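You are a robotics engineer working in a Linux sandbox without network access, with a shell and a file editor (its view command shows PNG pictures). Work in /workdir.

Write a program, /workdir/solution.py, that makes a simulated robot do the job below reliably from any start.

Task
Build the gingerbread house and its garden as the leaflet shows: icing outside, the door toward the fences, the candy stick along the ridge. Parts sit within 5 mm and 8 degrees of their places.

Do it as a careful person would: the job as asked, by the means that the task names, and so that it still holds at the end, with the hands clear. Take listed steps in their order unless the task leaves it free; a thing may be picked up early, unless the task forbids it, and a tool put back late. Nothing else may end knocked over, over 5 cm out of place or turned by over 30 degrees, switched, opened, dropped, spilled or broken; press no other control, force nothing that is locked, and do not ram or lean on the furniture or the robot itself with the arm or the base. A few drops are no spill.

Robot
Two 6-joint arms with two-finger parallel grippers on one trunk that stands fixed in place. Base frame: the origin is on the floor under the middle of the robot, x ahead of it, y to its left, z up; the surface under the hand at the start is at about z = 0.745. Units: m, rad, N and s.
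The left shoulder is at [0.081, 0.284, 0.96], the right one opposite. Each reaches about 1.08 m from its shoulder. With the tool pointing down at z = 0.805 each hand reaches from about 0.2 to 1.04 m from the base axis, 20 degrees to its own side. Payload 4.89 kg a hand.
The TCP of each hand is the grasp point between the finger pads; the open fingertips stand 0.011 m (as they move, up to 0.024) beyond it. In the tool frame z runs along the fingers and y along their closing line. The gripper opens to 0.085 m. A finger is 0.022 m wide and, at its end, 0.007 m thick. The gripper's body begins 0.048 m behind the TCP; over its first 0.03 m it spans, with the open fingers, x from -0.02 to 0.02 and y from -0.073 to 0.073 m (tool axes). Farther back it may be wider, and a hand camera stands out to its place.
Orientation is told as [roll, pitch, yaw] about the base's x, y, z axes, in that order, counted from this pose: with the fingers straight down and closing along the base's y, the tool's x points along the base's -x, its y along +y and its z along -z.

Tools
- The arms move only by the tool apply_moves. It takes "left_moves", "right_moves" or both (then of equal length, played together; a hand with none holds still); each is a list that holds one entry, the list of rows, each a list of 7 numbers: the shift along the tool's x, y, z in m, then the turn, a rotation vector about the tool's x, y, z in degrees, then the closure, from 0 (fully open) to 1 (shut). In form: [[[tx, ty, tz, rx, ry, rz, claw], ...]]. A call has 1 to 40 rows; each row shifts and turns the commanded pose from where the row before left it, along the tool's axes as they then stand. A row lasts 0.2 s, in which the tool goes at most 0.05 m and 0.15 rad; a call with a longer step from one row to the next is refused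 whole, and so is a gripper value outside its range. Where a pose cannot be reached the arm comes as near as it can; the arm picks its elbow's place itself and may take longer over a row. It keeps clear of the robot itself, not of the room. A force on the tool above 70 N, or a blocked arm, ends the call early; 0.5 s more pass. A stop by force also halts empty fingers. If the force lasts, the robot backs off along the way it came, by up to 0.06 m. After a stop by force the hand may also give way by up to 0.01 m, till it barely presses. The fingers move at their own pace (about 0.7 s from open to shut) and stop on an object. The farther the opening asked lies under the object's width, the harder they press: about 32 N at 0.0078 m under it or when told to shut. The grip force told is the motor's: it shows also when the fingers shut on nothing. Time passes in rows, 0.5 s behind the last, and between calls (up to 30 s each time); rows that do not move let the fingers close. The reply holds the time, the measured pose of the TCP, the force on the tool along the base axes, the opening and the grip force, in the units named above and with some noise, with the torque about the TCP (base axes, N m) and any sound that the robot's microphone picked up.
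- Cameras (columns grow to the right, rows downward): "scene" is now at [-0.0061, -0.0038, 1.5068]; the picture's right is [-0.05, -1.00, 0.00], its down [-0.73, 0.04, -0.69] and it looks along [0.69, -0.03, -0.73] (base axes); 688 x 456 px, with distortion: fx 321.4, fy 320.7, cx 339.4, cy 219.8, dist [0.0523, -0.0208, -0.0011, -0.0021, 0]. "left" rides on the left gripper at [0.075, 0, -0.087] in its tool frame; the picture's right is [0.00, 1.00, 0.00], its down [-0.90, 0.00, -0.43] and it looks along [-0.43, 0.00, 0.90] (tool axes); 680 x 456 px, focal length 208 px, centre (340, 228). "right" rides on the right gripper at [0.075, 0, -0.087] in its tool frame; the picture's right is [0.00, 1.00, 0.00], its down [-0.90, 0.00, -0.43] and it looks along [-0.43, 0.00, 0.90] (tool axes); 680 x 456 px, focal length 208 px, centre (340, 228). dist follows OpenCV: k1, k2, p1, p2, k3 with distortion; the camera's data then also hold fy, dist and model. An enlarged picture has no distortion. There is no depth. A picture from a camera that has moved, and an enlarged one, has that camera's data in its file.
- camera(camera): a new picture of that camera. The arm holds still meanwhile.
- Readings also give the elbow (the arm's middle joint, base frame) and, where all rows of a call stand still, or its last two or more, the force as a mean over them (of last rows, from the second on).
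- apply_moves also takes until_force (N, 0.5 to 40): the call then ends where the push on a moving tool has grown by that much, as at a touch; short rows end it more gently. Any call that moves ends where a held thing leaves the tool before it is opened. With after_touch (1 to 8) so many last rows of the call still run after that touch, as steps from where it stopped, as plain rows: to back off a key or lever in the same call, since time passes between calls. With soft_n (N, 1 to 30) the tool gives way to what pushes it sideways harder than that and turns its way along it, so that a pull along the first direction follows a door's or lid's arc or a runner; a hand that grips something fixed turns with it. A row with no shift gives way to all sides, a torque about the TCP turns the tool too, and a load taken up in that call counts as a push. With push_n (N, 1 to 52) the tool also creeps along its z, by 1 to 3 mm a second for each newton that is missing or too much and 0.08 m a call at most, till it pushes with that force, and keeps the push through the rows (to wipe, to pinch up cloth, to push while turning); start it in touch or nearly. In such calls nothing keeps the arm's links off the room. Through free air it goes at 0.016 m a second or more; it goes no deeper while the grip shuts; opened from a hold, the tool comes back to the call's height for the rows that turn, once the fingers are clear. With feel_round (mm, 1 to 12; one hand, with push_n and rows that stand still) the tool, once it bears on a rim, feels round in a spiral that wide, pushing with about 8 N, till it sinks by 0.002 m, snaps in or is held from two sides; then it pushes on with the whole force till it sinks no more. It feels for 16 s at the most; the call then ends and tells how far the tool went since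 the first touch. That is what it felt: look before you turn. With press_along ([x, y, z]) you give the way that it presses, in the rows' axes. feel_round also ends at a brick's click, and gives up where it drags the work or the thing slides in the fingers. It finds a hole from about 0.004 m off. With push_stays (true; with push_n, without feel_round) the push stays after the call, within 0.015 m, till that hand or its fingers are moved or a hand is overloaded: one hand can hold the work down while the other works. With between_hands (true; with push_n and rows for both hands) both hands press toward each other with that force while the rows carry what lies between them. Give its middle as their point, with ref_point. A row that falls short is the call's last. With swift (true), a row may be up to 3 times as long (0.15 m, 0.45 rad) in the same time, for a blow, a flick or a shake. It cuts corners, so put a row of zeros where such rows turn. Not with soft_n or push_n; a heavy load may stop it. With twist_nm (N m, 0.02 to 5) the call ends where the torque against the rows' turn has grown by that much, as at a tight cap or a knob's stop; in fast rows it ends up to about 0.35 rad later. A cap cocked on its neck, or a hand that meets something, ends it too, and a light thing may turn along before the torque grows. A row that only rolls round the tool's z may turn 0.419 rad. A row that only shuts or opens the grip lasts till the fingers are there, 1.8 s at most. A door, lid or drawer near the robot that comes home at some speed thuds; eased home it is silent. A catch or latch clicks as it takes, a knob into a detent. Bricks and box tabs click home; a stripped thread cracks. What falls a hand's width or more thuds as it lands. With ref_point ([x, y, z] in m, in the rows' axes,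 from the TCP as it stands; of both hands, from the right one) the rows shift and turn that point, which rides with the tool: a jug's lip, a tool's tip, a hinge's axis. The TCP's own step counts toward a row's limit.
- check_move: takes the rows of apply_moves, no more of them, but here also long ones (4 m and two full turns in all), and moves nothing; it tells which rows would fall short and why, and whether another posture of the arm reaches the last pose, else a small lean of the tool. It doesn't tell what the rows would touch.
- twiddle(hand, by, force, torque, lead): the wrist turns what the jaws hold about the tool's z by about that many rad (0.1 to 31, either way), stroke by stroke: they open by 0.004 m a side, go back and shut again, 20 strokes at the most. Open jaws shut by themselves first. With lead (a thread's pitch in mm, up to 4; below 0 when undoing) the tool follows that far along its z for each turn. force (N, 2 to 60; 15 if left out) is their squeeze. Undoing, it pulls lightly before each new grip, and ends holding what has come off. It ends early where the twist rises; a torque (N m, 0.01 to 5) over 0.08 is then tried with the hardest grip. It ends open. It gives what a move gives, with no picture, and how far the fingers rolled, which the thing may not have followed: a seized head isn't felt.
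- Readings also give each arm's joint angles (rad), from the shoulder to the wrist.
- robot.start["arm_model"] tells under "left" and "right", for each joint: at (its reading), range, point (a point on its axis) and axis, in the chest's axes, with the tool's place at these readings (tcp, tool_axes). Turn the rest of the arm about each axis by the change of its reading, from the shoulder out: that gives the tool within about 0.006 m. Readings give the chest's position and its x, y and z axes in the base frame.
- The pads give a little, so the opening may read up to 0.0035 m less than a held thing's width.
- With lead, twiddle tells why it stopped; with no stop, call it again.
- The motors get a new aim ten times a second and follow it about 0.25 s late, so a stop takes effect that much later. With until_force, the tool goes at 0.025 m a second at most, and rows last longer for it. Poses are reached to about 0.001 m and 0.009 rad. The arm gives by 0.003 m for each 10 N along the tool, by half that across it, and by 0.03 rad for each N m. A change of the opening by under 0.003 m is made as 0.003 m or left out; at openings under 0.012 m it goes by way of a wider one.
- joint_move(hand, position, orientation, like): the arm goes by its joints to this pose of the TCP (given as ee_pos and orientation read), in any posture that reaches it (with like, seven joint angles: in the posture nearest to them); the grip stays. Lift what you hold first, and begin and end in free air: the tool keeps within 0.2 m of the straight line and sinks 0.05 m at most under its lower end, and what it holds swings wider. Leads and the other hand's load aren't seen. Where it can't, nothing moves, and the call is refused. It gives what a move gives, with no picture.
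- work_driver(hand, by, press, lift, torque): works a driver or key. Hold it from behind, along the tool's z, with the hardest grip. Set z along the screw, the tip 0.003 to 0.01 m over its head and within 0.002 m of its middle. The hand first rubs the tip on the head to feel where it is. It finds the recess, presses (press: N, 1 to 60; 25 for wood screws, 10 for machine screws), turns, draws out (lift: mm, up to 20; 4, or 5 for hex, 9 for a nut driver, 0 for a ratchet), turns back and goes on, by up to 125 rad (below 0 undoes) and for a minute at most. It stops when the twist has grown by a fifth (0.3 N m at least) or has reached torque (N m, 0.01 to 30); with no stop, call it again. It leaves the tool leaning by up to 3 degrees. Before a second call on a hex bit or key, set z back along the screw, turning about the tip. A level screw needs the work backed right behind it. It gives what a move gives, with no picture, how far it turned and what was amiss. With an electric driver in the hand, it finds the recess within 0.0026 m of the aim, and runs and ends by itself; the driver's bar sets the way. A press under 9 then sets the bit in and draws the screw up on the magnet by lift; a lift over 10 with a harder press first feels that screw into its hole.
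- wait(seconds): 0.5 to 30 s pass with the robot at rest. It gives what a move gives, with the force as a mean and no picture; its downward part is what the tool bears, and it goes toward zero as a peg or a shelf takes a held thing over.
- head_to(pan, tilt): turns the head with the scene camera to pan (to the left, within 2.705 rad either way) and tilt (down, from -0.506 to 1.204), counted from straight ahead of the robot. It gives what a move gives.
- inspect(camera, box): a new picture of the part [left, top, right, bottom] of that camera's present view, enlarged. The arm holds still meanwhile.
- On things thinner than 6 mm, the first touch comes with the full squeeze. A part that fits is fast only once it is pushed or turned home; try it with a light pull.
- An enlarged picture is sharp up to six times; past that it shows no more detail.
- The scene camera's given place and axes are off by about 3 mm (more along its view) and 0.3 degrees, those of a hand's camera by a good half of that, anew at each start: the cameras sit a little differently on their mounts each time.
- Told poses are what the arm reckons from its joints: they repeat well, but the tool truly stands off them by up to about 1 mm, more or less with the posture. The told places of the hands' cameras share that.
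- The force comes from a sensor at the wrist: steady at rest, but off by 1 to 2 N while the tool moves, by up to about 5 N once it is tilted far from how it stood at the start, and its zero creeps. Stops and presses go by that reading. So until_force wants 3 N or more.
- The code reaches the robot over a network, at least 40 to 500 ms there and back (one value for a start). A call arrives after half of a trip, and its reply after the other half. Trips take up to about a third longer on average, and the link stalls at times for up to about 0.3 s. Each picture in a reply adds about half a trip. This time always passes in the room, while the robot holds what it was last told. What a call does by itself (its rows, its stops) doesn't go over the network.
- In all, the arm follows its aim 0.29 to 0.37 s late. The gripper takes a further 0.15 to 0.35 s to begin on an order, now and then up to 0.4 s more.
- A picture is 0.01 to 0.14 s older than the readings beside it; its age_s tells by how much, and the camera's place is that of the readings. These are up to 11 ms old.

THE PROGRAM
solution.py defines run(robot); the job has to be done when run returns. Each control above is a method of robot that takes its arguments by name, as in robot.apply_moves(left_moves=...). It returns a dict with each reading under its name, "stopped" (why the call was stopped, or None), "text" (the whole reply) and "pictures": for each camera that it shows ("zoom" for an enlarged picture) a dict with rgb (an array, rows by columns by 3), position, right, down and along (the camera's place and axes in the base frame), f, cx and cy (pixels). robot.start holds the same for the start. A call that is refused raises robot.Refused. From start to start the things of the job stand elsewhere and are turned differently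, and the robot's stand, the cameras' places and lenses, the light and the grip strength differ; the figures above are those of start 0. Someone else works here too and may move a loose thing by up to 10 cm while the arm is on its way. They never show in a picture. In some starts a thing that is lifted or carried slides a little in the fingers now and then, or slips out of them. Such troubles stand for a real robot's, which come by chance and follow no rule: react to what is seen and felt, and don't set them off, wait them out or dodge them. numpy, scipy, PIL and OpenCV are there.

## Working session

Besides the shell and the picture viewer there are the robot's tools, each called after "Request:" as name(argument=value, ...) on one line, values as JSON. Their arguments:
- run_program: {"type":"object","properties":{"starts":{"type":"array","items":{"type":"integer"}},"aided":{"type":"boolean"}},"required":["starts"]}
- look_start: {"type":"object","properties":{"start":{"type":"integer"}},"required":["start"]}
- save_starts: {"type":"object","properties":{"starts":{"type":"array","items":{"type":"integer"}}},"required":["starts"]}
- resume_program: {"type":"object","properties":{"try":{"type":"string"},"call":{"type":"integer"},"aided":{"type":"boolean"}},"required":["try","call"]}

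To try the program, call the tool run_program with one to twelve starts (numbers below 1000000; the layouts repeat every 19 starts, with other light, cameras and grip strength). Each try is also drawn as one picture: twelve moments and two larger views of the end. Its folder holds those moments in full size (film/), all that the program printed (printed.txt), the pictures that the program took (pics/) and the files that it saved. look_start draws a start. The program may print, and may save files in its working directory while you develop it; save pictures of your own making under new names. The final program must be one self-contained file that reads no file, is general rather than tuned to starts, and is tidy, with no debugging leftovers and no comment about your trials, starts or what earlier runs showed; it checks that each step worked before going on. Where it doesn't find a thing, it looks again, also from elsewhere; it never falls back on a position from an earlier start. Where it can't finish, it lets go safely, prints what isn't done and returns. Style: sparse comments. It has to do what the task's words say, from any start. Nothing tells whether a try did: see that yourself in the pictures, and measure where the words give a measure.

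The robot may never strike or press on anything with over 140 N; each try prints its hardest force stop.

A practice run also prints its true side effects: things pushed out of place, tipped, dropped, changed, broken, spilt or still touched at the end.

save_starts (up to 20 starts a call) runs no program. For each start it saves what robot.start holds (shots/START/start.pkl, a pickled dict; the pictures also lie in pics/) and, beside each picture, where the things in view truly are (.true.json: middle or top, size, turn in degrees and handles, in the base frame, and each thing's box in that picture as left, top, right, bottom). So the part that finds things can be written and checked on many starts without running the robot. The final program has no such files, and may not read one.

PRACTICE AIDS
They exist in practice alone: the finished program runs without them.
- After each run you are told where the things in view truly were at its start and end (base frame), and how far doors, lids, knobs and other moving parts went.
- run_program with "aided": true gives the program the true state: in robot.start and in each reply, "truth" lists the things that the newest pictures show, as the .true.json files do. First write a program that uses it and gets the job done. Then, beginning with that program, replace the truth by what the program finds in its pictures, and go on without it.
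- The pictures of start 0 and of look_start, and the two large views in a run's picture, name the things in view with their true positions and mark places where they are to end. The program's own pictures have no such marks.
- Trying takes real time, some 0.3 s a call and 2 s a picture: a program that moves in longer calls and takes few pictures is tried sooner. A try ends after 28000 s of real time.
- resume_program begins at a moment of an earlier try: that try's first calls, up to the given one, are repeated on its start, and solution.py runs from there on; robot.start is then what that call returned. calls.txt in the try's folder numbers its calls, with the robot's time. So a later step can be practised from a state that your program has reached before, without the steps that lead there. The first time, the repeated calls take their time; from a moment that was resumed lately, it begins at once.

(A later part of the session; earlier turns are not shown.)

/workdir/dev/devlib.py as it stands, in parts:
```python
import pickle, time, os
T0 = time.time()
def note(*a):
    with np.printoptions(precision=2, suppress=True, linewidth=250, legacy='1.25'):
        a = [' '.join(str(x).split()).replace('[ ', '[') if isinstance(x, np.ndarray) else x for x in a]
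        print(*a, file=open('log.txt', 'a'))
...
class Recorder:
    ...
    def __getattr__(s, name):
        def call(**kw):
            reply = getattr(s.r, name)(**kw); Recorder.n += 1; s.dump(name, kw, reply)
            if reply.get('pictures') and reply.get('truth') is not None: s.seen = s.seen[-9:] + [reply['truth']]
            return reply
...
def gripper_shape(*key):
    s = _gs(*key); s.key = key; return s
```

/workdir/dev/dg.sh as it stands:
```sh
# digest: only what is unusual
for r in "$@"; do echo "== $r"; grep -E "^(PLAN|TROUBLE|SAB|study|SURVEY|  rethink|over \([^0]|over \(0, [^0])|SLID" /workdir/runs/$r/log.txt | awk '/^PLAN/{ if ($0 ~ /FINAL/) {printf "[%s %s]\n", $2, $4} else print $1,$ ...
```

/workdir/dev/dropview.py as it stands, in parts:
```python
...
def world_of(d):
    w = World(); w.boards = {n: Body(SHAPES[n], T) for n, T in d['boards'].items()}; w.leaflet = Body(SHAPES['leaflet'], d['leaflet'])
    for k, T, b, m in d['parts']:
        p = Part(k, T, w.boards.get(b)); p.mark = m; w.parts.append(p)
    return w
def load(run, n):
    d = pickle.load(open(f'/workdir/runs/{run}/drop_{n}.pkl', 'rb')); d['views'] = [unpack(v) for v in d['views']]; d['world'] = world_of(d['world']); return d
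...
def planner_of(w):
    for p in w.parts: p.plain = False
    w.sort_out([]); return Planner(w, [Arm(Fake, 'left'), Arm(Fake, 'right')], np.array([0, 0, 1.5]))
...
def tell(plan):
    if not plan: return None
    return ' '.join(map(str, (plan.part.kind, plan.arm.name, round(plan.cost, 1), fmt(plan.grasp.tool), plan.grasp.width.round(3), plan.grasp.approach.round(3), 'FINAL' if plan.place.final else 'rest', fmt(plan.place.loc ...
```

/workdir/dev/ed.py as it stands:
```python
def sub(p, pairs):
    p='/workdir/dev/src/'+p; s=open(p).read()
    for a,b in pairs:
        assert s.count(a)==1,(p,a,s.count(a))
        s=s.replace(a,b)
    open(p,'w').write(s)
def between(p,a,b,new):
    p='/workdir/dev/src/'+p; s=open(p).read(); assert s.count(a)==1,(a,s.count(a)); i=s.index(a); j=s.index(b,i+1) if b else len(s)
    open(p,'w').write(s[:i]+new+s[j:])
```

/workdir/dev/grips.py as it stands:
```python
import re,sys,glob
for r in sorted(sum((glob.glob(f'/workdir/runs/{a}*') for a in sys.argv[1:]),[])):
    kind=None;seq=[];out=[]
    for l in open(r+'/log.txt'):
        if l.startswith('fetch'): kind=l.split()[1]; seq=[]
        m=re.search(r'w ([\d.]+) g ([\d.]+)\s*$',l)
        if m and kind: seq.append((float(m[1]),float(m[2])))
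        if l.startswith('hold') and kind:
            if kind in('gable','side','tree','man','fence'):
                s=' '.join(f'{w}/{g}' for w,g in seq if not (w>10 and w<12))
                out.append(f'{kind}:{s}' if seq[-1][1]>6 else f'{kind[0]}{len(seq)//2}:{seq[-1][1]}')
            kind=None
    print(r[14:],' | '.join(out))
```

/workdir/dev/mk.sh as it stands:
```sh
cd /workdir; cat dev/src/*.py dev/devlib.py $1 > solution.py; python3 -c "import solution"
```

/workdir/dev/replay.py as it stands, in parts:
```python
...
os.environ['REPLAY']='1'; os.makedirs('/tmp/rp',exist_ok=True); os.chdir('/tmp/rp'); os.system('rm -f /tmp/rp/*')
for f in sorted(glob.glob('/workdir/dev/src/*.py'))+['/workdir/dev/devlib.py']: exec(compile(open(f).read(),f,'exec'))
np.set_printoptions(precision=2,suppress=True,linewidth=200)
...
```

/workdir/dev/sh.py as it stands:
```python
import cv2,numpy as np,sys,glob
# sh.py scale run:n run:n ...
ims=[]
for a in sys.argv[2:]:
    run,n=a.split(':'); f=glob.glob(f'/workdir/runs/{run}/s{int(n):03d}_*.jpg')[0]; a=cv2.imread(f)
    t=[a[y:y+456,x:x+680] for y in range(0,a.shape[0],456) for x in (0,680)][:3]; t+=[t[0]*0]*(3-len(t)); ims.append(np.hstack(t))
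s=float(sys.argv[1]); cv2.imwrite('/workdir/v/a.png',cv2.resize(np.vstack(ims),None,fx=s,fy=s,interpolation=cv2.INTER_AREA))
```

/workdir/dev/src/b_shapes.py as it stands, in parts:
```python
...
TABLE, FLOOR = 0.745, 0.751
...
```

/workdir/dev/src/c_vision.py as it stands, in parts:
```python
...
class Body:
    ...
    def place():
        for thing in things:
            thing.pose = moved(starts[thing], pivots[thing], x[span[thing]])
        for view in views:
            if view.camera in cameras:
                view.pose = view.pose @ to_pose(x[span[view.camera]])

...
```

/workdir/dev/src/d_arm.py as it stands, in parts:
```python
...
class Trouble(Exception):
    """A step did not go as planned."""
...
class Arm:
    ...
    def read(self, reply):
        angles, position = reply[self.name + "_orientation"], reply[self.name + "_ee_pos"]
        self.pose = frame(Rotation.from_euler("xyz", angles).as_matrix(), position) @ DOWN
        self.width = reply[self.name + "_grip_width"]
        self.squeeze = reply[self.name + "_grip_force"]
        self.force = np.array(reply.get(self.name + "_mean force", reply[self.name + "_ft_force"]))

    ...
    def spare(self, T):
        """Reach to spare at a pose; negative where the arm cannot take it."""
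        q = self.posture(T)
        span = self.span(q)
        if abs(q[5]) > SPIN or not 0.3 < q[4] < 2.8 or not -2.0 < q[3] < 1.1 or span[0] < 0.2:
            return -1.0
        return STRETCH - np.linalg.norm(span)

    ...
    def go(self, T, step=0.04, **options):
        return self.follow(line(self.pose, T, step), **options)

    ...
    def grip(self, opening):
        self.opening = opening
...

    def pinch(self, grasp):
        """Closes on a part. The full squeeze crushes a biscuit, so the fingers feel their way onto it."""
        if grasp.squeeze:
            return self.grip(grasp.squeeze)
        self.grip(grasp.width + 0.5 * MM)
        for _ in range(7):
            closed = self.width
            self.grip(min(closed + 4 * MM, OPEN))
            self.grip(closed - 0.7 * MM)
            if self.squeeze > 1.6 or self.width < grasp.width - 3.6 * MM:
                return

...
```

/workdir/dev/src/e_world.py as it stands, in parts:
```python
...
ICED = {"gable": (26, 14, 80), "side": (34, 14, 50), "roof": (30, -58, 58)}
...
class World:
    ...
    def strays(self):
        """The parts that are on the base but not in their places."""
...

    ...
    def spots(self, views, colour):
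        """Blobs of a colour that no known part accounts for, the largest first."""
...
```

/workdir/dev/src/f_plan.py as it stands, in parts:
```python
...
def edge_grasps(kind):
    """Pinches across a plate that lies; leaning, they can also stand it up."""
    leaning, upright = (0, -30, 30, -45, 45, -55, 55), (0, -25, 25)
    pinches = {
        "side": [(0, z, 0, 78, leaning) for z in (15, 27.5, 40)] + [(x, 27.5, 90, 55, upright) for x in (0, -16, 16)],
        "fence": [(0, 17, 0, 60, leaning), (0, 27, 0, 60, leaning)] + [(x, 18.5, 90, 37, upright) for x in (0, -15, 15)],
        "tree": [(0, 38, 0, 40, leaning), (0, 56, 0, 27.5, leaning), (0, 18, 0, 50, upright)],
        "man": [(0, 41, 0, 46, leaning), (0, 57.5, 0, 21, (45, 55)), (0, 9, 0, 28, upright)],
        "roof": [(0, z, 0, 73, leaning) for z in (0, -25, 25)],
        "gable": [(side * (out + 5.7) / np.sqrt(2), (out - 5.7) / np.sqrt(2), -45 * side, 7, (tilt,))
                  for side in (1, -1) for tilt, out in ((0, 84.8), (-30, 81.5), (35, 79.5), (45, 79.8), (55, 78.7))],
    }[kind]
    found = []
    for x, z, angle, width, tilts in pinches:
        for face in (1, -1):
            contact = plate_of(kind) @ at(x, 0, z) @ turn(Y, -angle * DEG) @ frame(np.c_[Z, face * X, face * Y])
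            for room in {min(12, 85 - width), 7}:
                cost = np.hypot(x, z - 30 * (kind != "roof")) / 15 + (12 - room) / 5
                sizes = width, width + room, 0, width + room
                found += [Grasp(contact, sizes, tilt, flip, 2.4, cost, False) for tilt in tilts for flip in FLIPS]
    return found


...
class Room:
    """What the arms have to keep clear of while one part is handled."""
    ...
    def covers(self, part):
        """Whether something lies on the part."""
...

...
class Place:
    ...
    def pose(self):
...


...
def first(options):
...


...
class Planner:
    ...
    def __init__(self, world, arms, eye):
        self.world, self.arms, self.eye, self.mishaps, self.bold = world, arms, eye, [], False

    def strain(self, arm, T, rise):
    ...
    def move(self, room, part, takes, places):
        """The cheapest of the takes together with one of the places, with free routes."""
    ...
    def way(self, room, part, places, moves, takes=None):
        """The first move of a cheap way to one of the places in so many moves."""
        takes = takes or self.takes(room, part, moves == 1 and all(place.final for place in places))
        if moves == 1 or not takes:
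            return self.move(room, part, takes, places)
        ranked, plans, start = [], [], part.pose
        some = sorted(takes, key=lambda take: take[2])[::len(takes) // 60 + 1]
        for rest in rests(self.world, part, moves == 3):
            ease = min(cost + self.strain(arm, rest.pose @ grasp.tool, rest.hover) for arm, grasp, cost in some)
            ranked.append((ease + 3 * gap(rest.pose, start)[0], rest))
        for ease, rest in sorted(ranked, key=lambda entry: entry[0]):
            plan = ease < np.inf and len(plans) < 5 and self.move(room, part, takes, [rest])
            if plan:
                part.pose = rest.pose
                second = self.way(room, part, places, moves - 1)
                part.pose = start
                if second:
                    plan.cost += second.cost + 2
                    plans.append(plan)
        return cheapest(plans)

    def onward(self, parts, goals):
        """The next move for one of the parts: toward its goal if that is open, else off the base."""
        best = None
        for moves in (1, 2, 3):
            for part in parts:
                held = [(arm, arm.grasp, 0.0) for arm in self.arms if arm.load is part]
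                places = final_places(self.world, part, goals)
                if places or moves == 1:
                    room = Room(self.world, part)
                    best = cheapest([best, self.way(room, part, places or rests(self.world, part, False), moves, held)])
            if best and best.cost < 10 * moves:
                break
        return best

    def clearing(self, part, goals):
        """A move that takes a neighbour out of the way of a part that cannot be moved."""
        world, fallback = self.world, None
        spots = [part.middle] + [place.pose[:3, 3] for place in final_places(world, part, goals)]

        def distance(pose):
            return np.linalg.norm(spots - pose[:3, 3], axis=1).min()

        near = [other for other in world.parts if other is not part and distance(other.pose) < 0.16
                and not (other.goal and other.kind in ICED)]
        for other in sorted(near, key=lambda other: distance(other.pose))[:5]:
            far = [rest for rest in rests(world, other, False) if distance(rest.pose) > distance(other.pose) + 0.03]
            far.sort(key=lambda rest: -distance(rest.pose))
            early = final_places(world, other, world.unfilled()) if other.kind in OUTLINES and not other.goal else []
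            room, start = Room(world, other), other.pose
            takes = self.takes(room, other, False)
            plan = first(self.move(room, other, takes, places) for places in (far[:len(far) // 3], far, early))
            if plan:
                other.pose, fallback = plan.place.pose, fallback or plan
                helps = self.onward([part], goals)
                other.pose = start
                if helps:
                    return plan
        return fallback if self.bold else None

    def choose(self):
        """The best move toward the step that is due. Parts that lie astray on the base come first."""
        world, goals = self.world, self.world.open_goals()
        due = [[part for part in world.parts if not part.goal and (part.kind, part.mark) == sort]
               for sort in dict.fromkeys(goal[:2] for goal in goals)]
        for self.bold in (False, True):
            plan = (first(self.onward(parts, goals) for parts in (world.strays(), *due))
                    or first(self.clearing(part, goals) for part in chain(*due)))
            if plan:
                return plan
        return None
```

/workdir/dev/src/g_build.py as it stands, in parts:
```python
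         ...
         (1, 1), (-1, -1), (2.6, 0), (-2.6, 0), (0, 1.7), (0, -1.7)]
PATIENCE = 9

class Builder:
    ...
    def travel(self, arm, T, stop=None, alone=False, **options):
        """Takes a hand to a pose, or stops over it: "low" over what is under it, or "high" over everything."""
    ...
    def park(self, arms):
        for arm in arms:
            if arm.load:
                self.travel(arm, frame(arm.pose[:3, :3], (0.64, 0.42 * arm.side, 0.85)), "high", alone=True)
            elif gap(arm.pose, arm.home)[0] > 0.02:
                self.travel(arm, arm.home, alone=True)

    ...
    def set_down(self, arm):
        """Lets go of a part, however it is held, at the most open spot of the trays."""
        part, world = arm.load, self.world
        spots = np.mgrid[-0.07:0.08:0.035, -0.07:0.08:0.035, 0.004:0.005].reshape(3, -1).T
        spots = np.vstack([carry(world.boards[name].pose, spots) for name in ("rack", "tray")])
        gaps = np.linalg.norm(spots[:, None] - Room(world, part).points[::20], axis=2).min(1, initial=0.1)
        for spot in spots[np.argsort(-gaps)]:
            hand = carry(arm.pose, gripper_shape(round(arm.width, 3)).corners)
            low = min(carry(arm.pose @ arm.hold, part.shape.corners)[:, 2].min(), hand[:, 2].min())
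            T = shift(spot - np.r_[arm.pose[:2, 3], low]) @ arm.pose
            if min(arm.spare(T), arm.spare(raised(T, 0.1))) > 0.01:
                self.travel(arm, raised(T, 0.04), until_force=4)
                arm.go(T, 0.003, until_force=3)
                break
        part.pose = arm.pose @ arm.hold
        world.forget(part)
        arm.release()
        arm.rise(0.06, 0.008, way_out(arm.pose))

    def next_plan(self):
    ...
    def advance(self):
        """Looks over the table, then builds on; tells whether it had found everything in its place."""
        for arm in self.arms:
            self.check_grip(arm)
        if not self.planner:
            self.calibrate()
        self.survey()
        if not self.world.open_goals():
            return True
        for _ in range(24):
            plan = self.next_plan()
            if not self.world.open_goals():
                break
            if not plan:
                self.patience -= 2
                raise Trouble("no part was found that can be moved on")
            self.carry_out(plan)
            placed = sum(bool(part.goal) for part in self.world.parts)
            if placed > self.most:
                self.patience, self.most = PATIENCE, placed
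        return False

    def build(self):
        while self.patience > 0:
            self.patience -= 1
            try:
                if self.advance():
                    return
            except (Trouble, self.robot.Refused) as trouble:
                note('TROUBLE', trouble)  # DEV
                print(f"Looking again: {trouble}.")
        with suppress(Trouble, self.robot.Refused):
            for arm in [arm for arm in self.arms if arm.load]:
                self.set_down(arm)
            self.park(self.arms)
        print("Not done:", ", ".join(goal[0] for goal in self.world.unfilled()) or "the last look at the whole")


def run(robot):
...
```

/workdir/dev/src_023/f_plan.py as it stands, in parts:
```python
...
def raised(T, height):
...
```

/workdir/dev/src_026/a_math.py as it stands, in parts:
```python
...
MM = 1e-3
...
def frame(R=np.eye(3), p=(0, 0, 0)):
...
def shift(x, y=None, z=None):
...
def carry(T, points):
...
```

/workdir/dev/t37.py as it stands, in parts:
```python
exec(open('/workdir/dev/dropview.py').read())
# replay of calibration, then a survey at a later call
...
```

```bash
cd /workdir; cat > dev/t39.py <<'E'
exec(open('/workdir/dev/dropview.py').read())
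import cProfile,pstats,signal
w=world_of(pickle.load(open(sys.argv[1],'rb'))); P=planner_of(w)
def boom(*a): raise End
signal.signal(signal.SIGALRM,boom); signal.alarm(int(sys.argv[2]))
pr=cProfile.Profile(); pr.enable(); t=time.time()
try: print(tell(P.choose()))
except End: print('cut')
pr.disable(); print(time.time()-t)
import io; s=io.StringIO(); pstats.Stats(pr,stream=s).sort_stats('cumtime').print_stats(22); print('\n'.join(l.replace('/workdir/dev/src/','')[:110] for l in s.getvalue().split('\n')[6:]))
E
timeout 100 python3 dev/t39.py /workdir/runs/027_start103/w1020.pkl 60; grep -E "^PLAN" runs/027_start103/log.txt | sed -n 7,10p | cut -c1-150; ls runs/027_start103 | grep study_gable; python3 dev/sh.py 0.6 027_start103:$(ls runs/027_start103 | grep study_gable | sed -n 2p | cut -c2-4)
```

```text
cut
60.00064778327942
        1    0.000    0.000   60.000   60.000 f_plan.py:388(choose)
        2    0.000    0.000   60.000   30.000 {built-in method builtins.next}
        1    0.000    0.000   60.000   60.000 f_plan.py:257(first)
        2    0.000    0.000   60.000   30.000 f_plan.py:394(<genexpr>)
        2    0.000    0.000   59.999   30.000 f_plan.py:349(onward)
     80/6    0.010    0.000   59.912    9.985 f_plan.py:328(way)
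    11791    4.977    0.000   32.755    0.003 f_plan.py:144(clearance)
      355    0.016    0.000   32.741    0.092 f_plan.py:305(move)
      222    0.033    0.000   28.774    0.130 f_plan.py:177(route)
       80    0.087    0.001   25.127    0.314 f_plan.py:294(takes)
      148    0.002    0.000   17.937    0.121 f_plan.py:199(reaches)
      676    0.321    0.000   16.790    0.025 d_arm.py:154(sweep)
    41640    2.822    0.000   14.661    0.000 b_shapes.py:29(box_gap)
    63528    1.232    0.000   11.868    0.000 d_arm.py:48(pose_of)
      602    0.001    0.000   11.295    0.019 f_plan.py:174(free)
      606    0.003    0.000   11.293    0.019 {built-in method builtins.all}
     6617    0.029    0.000   11.290    0.002 f_plan.py:175(<genexpr>)
  1133834   10.136    0.000   10.136    0.000 {method 'reduce' of 'numpy.ufunc' objects}
    41478    0.762    0.000    6.942    0.000 d_arm.py:40(posture)



PLAN man left 0.0 [0. 0. 69.25 0. 180. 0. ] 0.024 0.016 to rest [85. -30. 0. 0. 0. 0.] lean [0, 0]
PLAN man left 0.0 [0. 0. 69.25 0. 180. 0. ] 0.024 0.016 to rest [-50. 35. 0. 0. 0. 0.] lean [0, 0]
PLAN man left 0.0 [0. 0. 69.25 0. 180. 0. ] 0.024 0.016 to rest [85. -30. 0. 0. 0. 0.] lean [0, 0]
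PLAN man left 0.0 [0. 0. 69.25 0. 180. 0. ] 0.024 0.016 to rest [-50. 35. 0. 0. 0. 0.] lean [0, 0]
s060_study_gable.jpg
s090_study_gable.jpg
s1756_study_gable.jpg
s2298_study_gable.jpg
s920_study_gable.jpg
```

View /workdir/v/a.png

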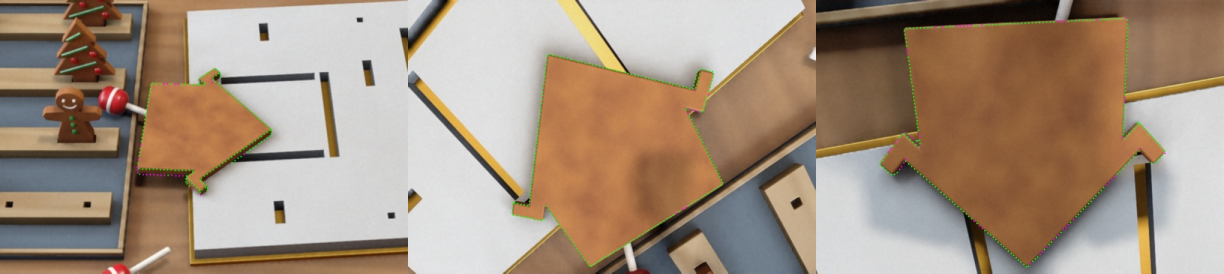

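```bash
cd /workdir; python3 - <<'E'
exec(open('/workdir/dev/ed.py').read())
sub('d_arm.py',[('''        self.grip(grasp.width + 0.5 * MM)
        for _ in range(7):
''','''        self.grip(grasp.width + 0.2 * MM)
        for k in range(10):
'''),('self.grip(closed - 0.7 * MM)','self.grip(closed - (0.85 + 0.06 * k) * MM)'),
('if self.squeeze > 1.6 or self.width','if self.squeeze > 1.6 or self.width')])
sub('f_plan.py',[('sizes = width, width + room, 0, width + room','sizes = width, width + room, 5 * (kind == "gable"), width + room'),
('''        self.world, self.arms, self.eye, self.mishaps, self.bold = world, arms, eye, [], False
''','''        self.world, self.arms, self.eye = world, arms, eye
        self.mishaps, self.cleared, self.bold = [], [], False
'''),
('''        ranked, plans, start = [], [], part.pose
''','''        ranked, plans, start, tries = [], [], part.pose, 0
'''),
('''            plan = ease < np.inf and len(plans) < 5 and self.move(room, part, takes, [rest])
            if plan:
                part.pose = rest.pose
''','''            if ease == np.inf or len(plans) >= 11 - 3 * moves or tries >= 16:
                break
            plan = self.move(room, part, takes, [rest])
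            if plan:
                part.pose, tries = rest.pose, tries + 1
'''),
('''    def onward(self, parts, goals):''','''    def onward(self, parts, goals, most=3):'''),
('for moves in (1, 2, 3):','for moves in range(1, most + 1):'),
('''                and not (other.goal and other.kind in ICED)]
        for other in sorted(near, key=lambda other: distance(other.pose))[:5]:''','''                and not (other.goal and other.kind in ICED) and other not in self.cleared]
        for other in sorted(near, key=lambda other: distance(other.pose))[:4]:'''),
('''                other.pose, fallback = plan.place.pose, fallback or plan
                helps = self.onward([part], goals)
                other.pose = start
                if helps:
                    return plan
        return fallback if self.bold else None
''','''                other.pose = plan.place.pose
                helps = self.onward([part], goals, 2)
                other.pose = start
                chosen = plan if helps else chosen or distance(start) < 0.11 and plan
                if helps:
                    break
        if chosen:
            self.cleared.append(chosen.part)
        return chosen
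'''),('world, fallback = self.world, None','world, chosen = self.world, None')])
between('f_plan.py','        for self.bold in (False, True):',None,'''        self.bold = False
        plan = (first(self.onward(parts, goals) for parts in (world.strays(), *due))
                or first(self.clearing(part, goals) for part in chain(*due)))
        self.bold = not plan
        return plan or self.onward([part for part in chain(*due) if Room(world, part).covers(part)], goals)
''')
sub('g_build.py',[('PATIENCE = 9','PATIENCE = 11'),
('''                self.travel(arm, frame(arm.pose[:3, :3], (0.64, 0.42 * arm.side, 0.85)), "high", alone=True)
''','''                with suppress(Mishap):
                    self.travel(arm, frame(arm.pose[:3, :3], (0.64, 0.42 * arm.side, 0.85)), "high", alone=True)
'''),
('''            if min(arm.spare(T), arm.spare(raised(T, 0.1))) > 0.01:
                self.travel(arm, raised(T, 0.04), until_force=4)
                arm.go(T, 0.003, until_force=3)
                break
''','''            with suppress(Mishap):
                self.travel(arm, raised(T, 0.04), until_force=4)
                break
        with suppress(Mishap):
            arm.go(raised(arm.pose, FLOOR - low_point()), 0.003, until_force=3)
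'''),
('''        for spot in spots[np.argsort(-gaps)]:
            hand = carry(arm.pose, gripper_shape(round(arm.width, 3)).corners)
            low = min(carry(arm.pose @ arm.hold, part.shape.corners)[:, 2].min(), hand[:, 2].min())
            T = shift(spot - np.r_[arm.pose[:2, 3], low]) @ arm.pose
''','''        corners = np.vstack([gripper_shape(round(arm.width, 3)).corners, carry(arm.hold, part.shape.corners)])

        def low_point():
            return carry(arm.pose, corners)[:, 2].min()

        for spot in spots[np.argsort(-gaps)]:
            T = shift(spot - np.r_[arm.pose[:2, 3], low_point()]) @ arm.pose
'''),
('''        for _ in range(24):
            plan = self.next_plan()
''','''        while self.patience > 0:
            plan = self.next_plan()
'''),
('''                self.patience -= 2
                raise Trouble("no part was found that can be moved on")
''','''                self.patience -= 3
                raise Trouble("no part was found that can be moved on")
            self.patience -= 0.5
''')])
s=open('/workdir/dev/devlib.py').read()
s=s.replace("        def call(**kw):\n","        def call(**kw):\n            if time.time() - T0 > CAP: note('TROUBLE dev time cap'); raise TimeUp\n")
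s=s.replace("T0 = time.time()\n","T0 = time.time(); CAP = 1500\nclass TimeUp(BaseException): pass\n_run = run\ndef run(robot):\n    try: _run(robot)\n    except TimeUp: print('dev time cap')\n    note('END real', round(time.time() - T0), 'cpu', round(time.process_time()))\n")
open('/workdir/dev/devlib.py','w').write(s)
E
timeout 400 python3 dev/t39.py /workdir/runs/027_start103/w1020.pkl 300 | head -2; python3 dev/t38.py /tmp/w.pkl gable | head -1
```

```text
lollipop left 3.5 [ -21.36    1.91   40.94  -90.     25.05 -141.35] 0.024 0.032 rest [  97.66 -102.     23.18 -108.9    56.9    82.19] [20, 11]
65.81290006637573
tree right 0.1 [  0.     0.    70.25   0.   180.     0.  ] 0.007 0.024 FINAL [96. 35. -2.  0.  0.  0.] [8, 0] 3.2931644916534424
```

```bash
cd /workdir; sh dev/mk.sh; grep -c SAB solution.py
```

```text
0
```

Request:
run_program(starts=[105,106,107,108,109,110])

```text
start 105: the program ran to its end; ended at 713 s after 433 calls; force stops 0; side effects: gb pop1 is still touched; picture: runs/028_start105/film.png
truly, at the start (base frame, m): slotted house base middle [0.683, -0.063, 0.753], turned -16.0 degrees; door gable middle [0.699, 0.295, 0.802], turned -88.0 degrees; window gable middle [0.764, 0.297, 0.802], turned -88.0 degrees; gingerbread side middle [0.634, 0.293, 0.778], turned -88.0 degrees; gingerbread side middle [0.569, 0.292, 0.778], turned -88.0 degrees; gingerbread tree middle [0.768, 0.162, 0.79], turned -88.0 degrees; gingerbread tree middle [0.703, 0.16, 0.79], turned -88.0 degrees; red lollipop middle [0.591, 0.148, 0.763], turned 77.0 degrees; red lollipop middle [0.671, 0.15, 0.762], turned 161.0 degrees; gingerbread man middle [0.638, 0.158, 0.784], turned -88.0 degrees; gingerbread fence middle [0.56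, -0.285, 0.769], turned -90.0 degrees; gingerbread fence middle [0.56, -0.39, 0.769], turned -90.0 degrees; gingerbread roof middle [0.695, -0.267, 0.761], turned -90.0 degrees; gingerbread roof middle [0.695, -0.372, 0.761], turned -90.0 degrees; candy stick middle [0.695, -0.448, 0.765], turned -90.0 degrees; gable board middle [0.666, 0.244, 0.753], turned -88.0 degrees
truly, at the end (base frame, m): slotted house base middle [0.683, -0.063, 0.753], turned -16.0 degrees; door gable middle [0.68, -0.075, 0.8], turned -16.0 degrees; window gable middle [0.706, 0.016, 0.8], turned 164.0 degrees; gingerbread side middle [0.652, -0.017, 0.776], turned -106.0 degrees; gingerbread side middle [0.733, -0.041, 0.776], turned 74.0 degrees; gingerbread tree middle [0.784, -0.056, 0.788], turned -16.0 degrees; gingerbread tree middle [0.601, -0.002, 0.788], turned -16.0 degrees; red lollipop middle [0.567, -0.081, 0.778], turned 44.0 degrees; red lollipop middle [0.627, 0.173, 0.799], turned -86.0 degrees; gingerbread man middle [0.709, -0.122, 0.782], turned -16.0 degrees; gingerbread fence middle [0.56, -0.285, 0.769], turned -90.0 degrees; gingerbread fence middle [0.56, -0.39, 0.769], turned -90.0 degrees; gingerbread roof middle [0.726, -0.037, 0.833], turned 164.0 degrees; gingerbread roof middle [0.66, -0.018, 0.833], turned -16.0 degrees; candy stick middle [0.693, -0.029, 0.858], turned 164.0 degrees; gable board middle [0.666, 0.244, 0.753], turned -88.0 degrees
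Looking again: a roof slipped out of the fingers.
dev time cap

start 106: the program ran to its end; ended at 701 s after 433 calls; force stops 0; side effects: none; picture: runs/028_start106/film.png
truly, at the start (base frame, m): slotted house base middle [0.643, -0.058, 0.753], turned 172.0 degrees; door gable middle [0.714, 0.286, 0.802], turned -88.0 degrees; window gable middle [0.779, 0.288, 0.802], turned -88.0 degrees; gingerbread side middle [0.649, 0.284, 0.778], turned -88.0 degrees; gingerbread side middle [0.584, 0.282, 0.778], turned -88.0 degrees; gingerbread tree middle [0.783, 0.154, 0.79], turned -88.0 degrees; gingerbread tree middle [0.718, 0.151, 0.79], turned -88.0 degrees; red lollipop middle [0.569, 0.075, 0.756], turned 102.0 degrees; red lollipop middle [0.589, 0.132, 0.78], turned -88.0 degrees; gingerbread man middle [0.653, 0.149, 0.784], turned -88.0 degrees; gingerbread fence middle [0.594, -0.291, 0.769], turned -92.0 degrees; gingerbread fence middle [0.59, -0.396, 0.769], turned -92.0 degrees; gingerbread roof middle [0.729, -0.277, 0.761], turned -92.0 degrees; gingerbread roof middle [0.726, -0.382, 0.761], turned -92.0 degrees; candy stick middle [0.723, -0.458, 0.765], turned -92.0 degrees; gable board middle [0.68, 0.235, 0.753], turned -88.0 degrees
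truly, at the end (base frame, m): slotted house base middle [0.643, -0.058, 0.753], turned 172.0 degrees; door gable middle [0.645, -0.046, 0.8], turned 172.0 degrees; window gable middle [0.632, -0.14, 0.8], turned -8.0 degrees; gingerbread side middle [0.679, -0.099, 0.776], turned 82.0 degrees; gingerbread side middle [0.596, -0.087, 0.776], turned -98.0 degrees; gingerbread tree middle [0.542, -0.079, 0.788], turned 172.0 degrees; gingerbread tree middle [0.732, -0.106, 0.788], turned 172.0 degrees; red lollipop middle [0.665, 0.165, 0.763], turned -94.0 degrees; red lollipop middle [0.546, 0.006, 0.778], turned 22.0 degrees; gingerbread man middle [0.608, -0.003, 0.782], turned -8.0 degrees; gingerbread fence middle [0.594, -0.291, 0.769], turned -92.0 degrees; gingerbread fence middle [0.59, -0.396, 0.769], turned -92.0 degrees; gingerbread roof middle [0.672, -0.098, 0.833], turned 172.0 degrees; gingerbread roof middle [0.604, -0.09, 0.833], turned -8.0 degrees; candy stick middle [0.638, -0.093, 0.858], turned 172.0 degrees; gable board middle [0.681, 0.235, 0.753], turned -88.0 degrees
dev time cap

start 107: the program ran to its end; ended at 774 s after 493 calls; force stops 0; side effects: gb fence1 is still touched; picture: runs/028_start107/film.png
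truly, at the start (base frame, m): slotted house base middle [0.725, -0.107, 0.753], turned -177.0 degrees; door gable middle [0.734, 0.257, 0.802], turned -88.0 degrees; window gable middle [0.799, 0.259, 0.802], turned -88.0 degrees; gingerbread side middle [0.669, 0.255, 0.778], turned -88.0 degrees; gingerbread side middle [0.604, 0.252, 0.778], turned -88.0 degrees; gingerbread tree middle [0.804, 0.124, 0.79], turned -88.0 degrees; gingerbread tree middle [0.739, 0.122, 0.79], turned -88.0 degrees; red lollipop middle [0.557, 0.132, 0.756], turned -173.0 degrees; red lollipop middle [0.58, 0.054, 0.756], turned -59.0 degrees; gingerbread man middle [0.674, 0.12, 0.784], turned -88.0 degrees; gingerbread fence middle [0.654, -0.317, 0.769], turned -90.0 degrees; gingerbread fence middle [0.654, -0.422, 0.769], turned -90.0 degrees; gingerbread roof middle [0.789, -0.299, 0.761], turned -90.0 degrees; gingerbread roof middle [0.789, -0.404, 0.761], turned -90.0 degrees; candy stick middle [0.789, -0.48, 0.765], turned -90.0 degrees; gable board middle [0.701, 0.206, 0.753], turned -88.0 degrees
truly, at the end (base frame, m): slotted house base middle [0.725, -0.107, 0.753], turned -177.0 degrees; door gable middle [0.724, -0.095, 0.8], turned -177.0 degrees; window gable middle [0.73, -0.19, 0.8], turned 3.0 degrees; gingerbread side middle [0.768, -0.139, 0.776], turned 93.0 degrees; gingerbread side middle [0.685, -0.144, 0.776], turned -87.0 degrees; gingerbread tree middle [0.63, -0.147, 0.788], turned -177.0 degrees; gingerbread tree middle [0.823, -0.137, 0.788], turned -178.0 degrees; red lollipop middle [0.827, -0.052, 0.778], turned 104.0 degrees; red lollipop middle [0.618, -0.062, 0.778], turned 37.0 degrees; gingerbread man middle [0.68, -0.059, 0.782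], turned 3.0 degrees; gingerbread fence middle [0.654, -0.317, 0.769], turned -90.0 degrees; gingerbread fence middle [0.784, -0.018, 0.801], turned -177.0 degrees; gingerbread roof middle [0.693, -0.145, 0.833], turned 3.0 degrees; gingerbread roof middle [0.761, -0.141, 0.833], turned 3.0 degrees; candy stick middle [0.727, -0.141, 0.858], turned -177.0 degrees; gable board middle [0.701, 0.206, 0.753], turned -88.0 degrees
Looking again: a lollipop is not where it was.
dev time cap

start 108: the program ran to its end; ended at 706 s after 441 calls; force stops 0; side effects: none; picture: runs/028_start108/film.png
truly, at the start (base frame, m): slotted house base middle [0.716, -0.121, 0.753], turned -3.0 degrees; door gable middle [0.676, 0.258, 0.802], turned -84.0 degrees; window gable middle [0.74, 0.264, 0.802], turned -84.0 degrees; gingerbread side middle [0.611, 0.251, 0.778], turned -84.0 degrees; gingerbread side middle [0.546, 0.245, 0.778], turned -84.0 degrees; gingerbread tree middle [0.754, 0.13, 0.79], turned -84.0 degrees; gingerbread tree middle [0.689, 0.123, 0.79], turned -84.0 degrees; red lollipop middle [0.663, 0.089, 0.762], turned -141.0 degrees; red lollipop middle [0.538, 0.019, 0.756], turned 170.0 degrees; gingerbread man middle [0.624, 0.117, 0.784], turned -84.0 degrees; gingerbread fence middle [0.54, -0.346, 0.769], turned -85.0 degrees; gingerbread fence middle [0.549, -0.451, 0.769], turned -85.0 degrees; gingerbread roof middle [0.673, -0.317, 0.761], turned -85.0 degrees; gingerbread roof middle [0.682, -0.421, 0.761], turned -85.0 degrees; candy stick middle [0.688, -0.497, 0.765], turned -85.0 degrees; gable board middle [0.646, 0.204, 0.753], turned -84.0 degrees
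truly, at the end (base frame, m): slotted house base middle [0.716, -0.121, 0.753], turned -3.0 degrees; door gable middle [0.715, -0.133, 0.8], turned -4.0 degrees; window gable middle [0.722, -0.038, 0.8], turned 176.0 degrees; gingerbread side middle [0.677, -0.084, 0.776], turned -93.0 degrees; gingerbread side middle [0.76, -0.088, 0.776], turned 87.0 degrees; gingerbread tree middle [0.815, -0.092, 0.788], turned -3.0 degrees; gingerbread tree middle [0.622, -0.08, 0.788], turned -3.0 degrees; red lollipop middle [0.663, 0.089, 0.762], turned -141.0 degrees; red lollipop middle [0.818, -0.176, 0.778], turned -139.0 degrees; gingerbread man middle [0.755, -0.174, 0.782], turned -4.0 degrees; gingerbread fence middle [0.54, -0.346, 0.769], turned -85.0 degrees; gingerbread fence middle [0.549, -0.451, 0.769], turned -85.0 degrees; gingerbread roof middle [0.684, -0.082, 0.833], turned -4.0 degrees; gingerbread roof middle [0.753, -0.086, 0.833], turned 176.0 degrees; candy stick middle [0.719, -0.086, 0.858], turned -4.0 degrees; gable board middle [0.646, 0.204, 0.753], turned -84.0 degrees
Looking again: a roof is not where it was.
Looking again: there is no room for the fingers.
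dev time cap

start 109: the program ran to its end; ended at 728 s after 421 calls; force stops 0; side effects: gb pop1 is still touched; picture: runs/028_start109/film.png
truly, at the start (base frame, m): slotted house base middle [0.757, -0.158, 0.753], turned -90.0 degrees; door gable middle [0.685, 0.195, 0.802], turned -90.0 degrees; window gable middle [0.75, 0.195, 0.802], turned -90.0 degrees; gingerbread side middle [0.62, 0.195, 0.778], turned -90.0 degrees; gingerbread side middle [0.555, 0.195, 0.778], turned -90.0 degrees; gingerbread tree middle [0.75, 0.06, 0.79], turned -90.0 degrees; gingerbread tree middle [0.685, 0.06, 0.79], turned -90.0 degrees; red lollipop middle [0.536, 0.109, 0.764], turned -44.0 degrees; red lollipop middle [0.515, -0.019, 0.756], turned 117.0 degrees; gingerbread man middle [0.62, 0.06, 0.784], turned -90.0 degrees; gingerbread fence middle [0.583, -0.38, 0.769], turned -96.0 degrees; gingerbread fence middle [0.572, -0.485, 0.769], turned -96.0 degrees; gingerbread roof middle [0.719, -0.377, 0.761], turned -96.0 degrees; gingerbread roof middle [0.708, -0.482, 0.761], turned -96.0 degrees; candy stick middle [0.7, -0.557, 0.765], turned -96.0 degrees; roof board middle [0.666, -0.45, 0.755], turned -96.0 degrees
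truly, at the end (base frame, m): slotted house base middle [0.757, -0.158, 0.753], turned -90.0 degrees; door gable middle [0.745, -0.157, 0.8], turned -91.0 degrees; window gable middle [0.839, -0.158, 0.8], turned 90.0 degrees; gingerbread side middle [0.793, -0.2, 0.776], turned 0.0 degrees; gingerbread side middle [0.792, -0.117, 0.776], turned 180.0 degrees; gingerbread tree middle [0.792, -0.254, 0.788], turned -90.0 degrees; gingerbread tree middle [0.792, -0.062, 0.788], turned -90.0 degrees; red lollipop middle [0.707, -0.263, 0.778], turned -164.0 degrees; red lollipop middle [0.708, -0.053, 0.915], turned 126.0 degrees; gingerbread man middle [0.707, -0.2, 0.782], turned -90.0 degrees; gingerbread fence middle [0.583, -0.38, 0.769], turned -96.0 degrees; gingerbread fence middle [0.572, -0.485, 0.769], turned -96.0 degrees; gingerbread roof middle [0.793, -0.192, 0.833], turned 90.0 degrees; gingerbread roof middle [0.794, -0.123, 0.833], turned -90.0 degrees; candy stick middle [0.793, -0.158, 0.858], turned -90.0 degrees; gable board middle [0.65, 0.145, 0.753], turned -90.0 degrees
dev time cap

start 110: the program ran to its end; ended at 744 s after 482 calls; force stops 0; side effects: gb pop1 is still touched; picture: runs/028_start110/film.png
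truly, at the start (base frame, m): slotted house base middle [0.701, -0.057, 0.753], turned 3.0 degrees; door gable middle [0.704, 0.312, 0.802], turned -89.0 degrees; window gable middle [0.769, 0.314, 0.802], turned -89.0 degrees; gingerbread side middle [0.639, 0.311, 0.778], turned -89.0 degrees; gingerbread side middle [0.574, 0.309, 0.778], turned -89.0 degrees; gingerbread tree middle [0.772, 0.179, 0.79], turned -89.0 degrees; gingerbread tree middle [0.707, 0.177, 0.79], turned -89.0 degrees; red lollipop middle [0.493, 0.123, 0.756], turned -6.0 degrees; red lollipop middle [0.553, 0.161, 0.762], turned -7.0 degrees; gingerbread man middle [0.642, 0.176, 0.784], turned -89.0 degrees; gingerbread fence middle [0.585, -0.277, 0.769], turned -98.0 degrees; gingerbread fence middle [0.571, -0.381, 0.769], turned -98.0 degrees; gingerbread roof middle [0.721, -0.277, 0.761], turned -98.0 degrees; gingerbread roof middle [0.708, -0.381, 0.761], turned -98.0 degrees; candy stick middle [0.697, -0.457, 0.765], turned -98.0 degrees; gable board middle [0.67, 0.261, 0.753], turned -89.0 degrees
truly, at the end (base frame, m): slotted house base middle [0.702, -0.057, 0.753], turned 3.0 degrees; door gable middle [0.702, -0.069, 0.8], turned 3.0 degrees; window gable middle [0.697, 0.026, 0.8], turned -177.0 degrees; gingerbread side middle [0.741, -0.019, 0.776], turned 93.0 degrees; gingerbread side middle [0.658, -0.024, 0.776], turned -87.0 degrees; gingerbread tree middle [0.604, -0.027, 0.788], turned 3.0 degrees; gingerbread tree middle [0.795, -0.017, 0.788], turned 3.0 degrees; red lollipop middle [0.809, -0.1, 0.778], turned -171.0 degrees; red lollipop middle [0.6, -0.113, 0.795], turned 113.0 degrees; gingerbread man middle [0.746, -0.104, 0.782], turned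 3.0 degrees; gingerbread fence middle [0.585, -0.277, 0.769], turned -98.0 degrees; gingerbread fence middle [0.571, -0.381, 0.769], turned -98.0 degrees; gingerbread roof middle [0.734, -0.019, 0.833], turned -177.0 degrees; gingerbread roof middle [0.665, -0.023, 0.833], turned 3.0 degrees; candy stick middle [0.7, -0.022, 0.858], turned -177.0 degrees; roof board middle [0.667, -0.349, 0.755], turned -98.0 degrees
dev time cap
```

```bash
cd /workdir; grep -h "^END" runs/028*/log.txt; W=330 sh dev/dg.sh 028_start105 028_start106 028_start107 028_start108 028_start109 028_start110 | sed 's/study roof[^;]*;//g'; python3 dev/grips.py 028; grep -B8 -m1 "slipped" runs/028_start105/log.txt | grep -E "#|hold" | cut -c1-200; nproc
```

```text
END real 1501 cpu 88
END real 1501 cpu 98
END real 1502 cpu 93
END real 1500 cpu 111
END real 1503 cpu 80
END real 1508 cpu 100
== 028_start105
SURVEY missing {} placed 0;[gable 0.0];[gable 0.0];[side 0.0];[side 0.0];[roof 1.7]
TROUBLE a roof slipped out of the fingers;SURVEY missing {} placed 4;[roof 1.7];[roof 3.4];[candy 0.6];[tree 0.0];[tree 0.0];study lollipop [592.74 147.1 764.34] | 0.84 295;study lollipop [670.49 149.62 763.36] | 0.85 262;[man 2.9];[lollipop 5.6];PLAN lollipop left 13.4 rest [27, 12
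TROUBLE dev time cap;

== 028_start106
SURVEY missing {} placed 0;[gable 0.0];slid [-1.41 0.33 1.15 SLID;[gable 0.0];[side 0.0];[side 0.0];[roof 1.7];[roof 1.7];[candy 0.8];[tree 0.0];slid [-2.39 0.73 0.65 SLID;[tree 0.0];slid [-2.31 0.26 0.25 SLID;slid [-2.41 0.5 -0.04 high;s
TROUBLE dev time cap;

== 028_start107
SURVEY missing {} placed 0;[gable 0.0];[gable 1.4];[side 0.0];[side 1.0];[roof 1.7];[roof 4.9];[candy 0.6];[tree 0.0];[tree 0.0];study lollipop [580.64 54.23 755.63] | 0.84 262;study lollipop [557.56 131.97 756.43] | 0.9 287;[man 3.5];[lo
TROUBLE a lollipop is not where it was;SURVEY missing {} placed 11;study lollipop [540.49 195.61 756.44] | 0.89 284;[lollipop 5.8];[fence 0.0]
TROUBLE dev time cap;

== 028_start108
SURVEY missing {} placed 0;[gable 0.0];[gable 0.0];[side 0.0];[side 0.0];[roof 1.7]
TROUBLE a roof is not where it was;SURVEY missing {} placed 4;[roof 1.7];[roof 4.9];[candy 0.7];[tree 0.0];[tree 0.0];study lollipop [537.82 18.61 756.3 | 0.86 261;study lollipop [663.15 88.56 762.65] | 0.87 275;[man 3.2];[lollipop 5.7];PLAN lollipop left 13.1 rest [24, 12]
TROUBLE there is no room for the fingers;SURVEY missing {} placed 11;PLAN lollipop left 14.2 rest [24, 12]
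TROUBLE dev time cap;

== 028_start109
SURVEY missing {} placed 0;[gable 0.0];[gable 1.4];[side 0.0];[side 0.0];[roof 1.7];[roof 1.7];[candy 0.6];[tree 0.0];[tree 0.0];study lollipop [536.85 109.69 764.63] | 0.86 289;study lollipop [515.57 -18.54 755.99] | 0.8 258;[man 3.3];[
TROUBLE dev time cap;

== 028_start110
SURVEY missing {} placed 0;[gable 0.0];[gable 0.0];[side 0.0];[side 0.0];[roof 1.7];[roof 4.9];[candy 0.6];[tree 0.0];over (1, 0) [1.62 -0.82 14.06 -0.07 0.01 -0.33];over (-1, 0) [-0.76 0.43 14.8 0.06 0.01 -0.36];[tree 0.0];study lollipop
TROUBLE dev time cap;

028_start105 g1:1.9 | g2:2.2 | s3:1.9 | s3:3.1 | t2:3.2 | t3:3.6 | m2:2.1
028_start106 g2:2.3 | g3:2.9 | s3:2.2 | s4:2.5 | t2:2.3 | t3:2.0 | m3:2.2
028_start107 gable:7.6/0.0 7.6/0.0 7.3/0.1 7.3/1.0 6.7/1.1 6.4/19.6 | gable:8.1/0.1 12.0/0.0 8.1/0.1 12.0/0.0 6.7/1.6 6.4/19.6 | side:8.1/0.1 12.0/0.1 8.1/0.0 12.0/0.1 8.1/0.2 12.0/0.1 6.7/0.9 6.4/19.2 | s3:1.7 | t3:1.7 | t3:2.1 | m4:2.2 | fence:7.6/0.0 7.6/0.1 7.3/0.1 6.7/0.6 6.4/19.1
028_start108 g1:2.2 | g3:1.9 | s2:1.7 | s3:2.1 | t2:2.6 | t2:1.9 | m3:2.3
028_start109 g2:1.8 | gable:7.5/0.0 7.2/0.1 6.7/0.2 5.5/28.9 | s4:2.5 | s2:1.8 | t3:3.4 | tree:6.7/0.0 6.1/29.5 | man:7.2/0.0 6.7/0.6 6.4/28.9
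028_start110 g1:2.0 | gable:7.6/0.1 7.2/0.4 6.7/1.4 6.5/20.7 | s2:2.1 | s2:1.7 | tree:7.6/0.0 7.2/0.1 6.7/0.6 6.7/20.7 | t2:2.0 | man:7.9/0.1 12.0/0.2 6.7/1.3 6.5/20.5
    #179 294.0 r [695.6 -371.1 790. ] F [0.08 0.61 0.26] w 28.4 g 0.0 {'until_force': 5}  
    #180 296.3 r [695.3 -371.2 783.7] F [0.38 0.54 0.61] w 28.4 g 0.2 {'until_force': 4}  
    #181 297.9 r [695.3 -371.2 783.7] F [0.46 0.52 0.66] w 14.4 g 16.8   
hold [-0.24 -0.02 0.17 0.05 -0.28 -0.01]
    #182 299.5 r [695.5 -371.1 799.4] F [0.1 0.1 -0.5] w 14.4 g 17.1   
    #183 301.4 r [681. -323.9 833.3] F [0.4 1.1 0.7] w 9.4 g 0.1  stopped in row 5 (right hand): the held thing left the tool 
    #185 303.9 r [681. -323.9 833.3] F [0.35 0.95 0.76] w 23.0 g 0.0   
2
```

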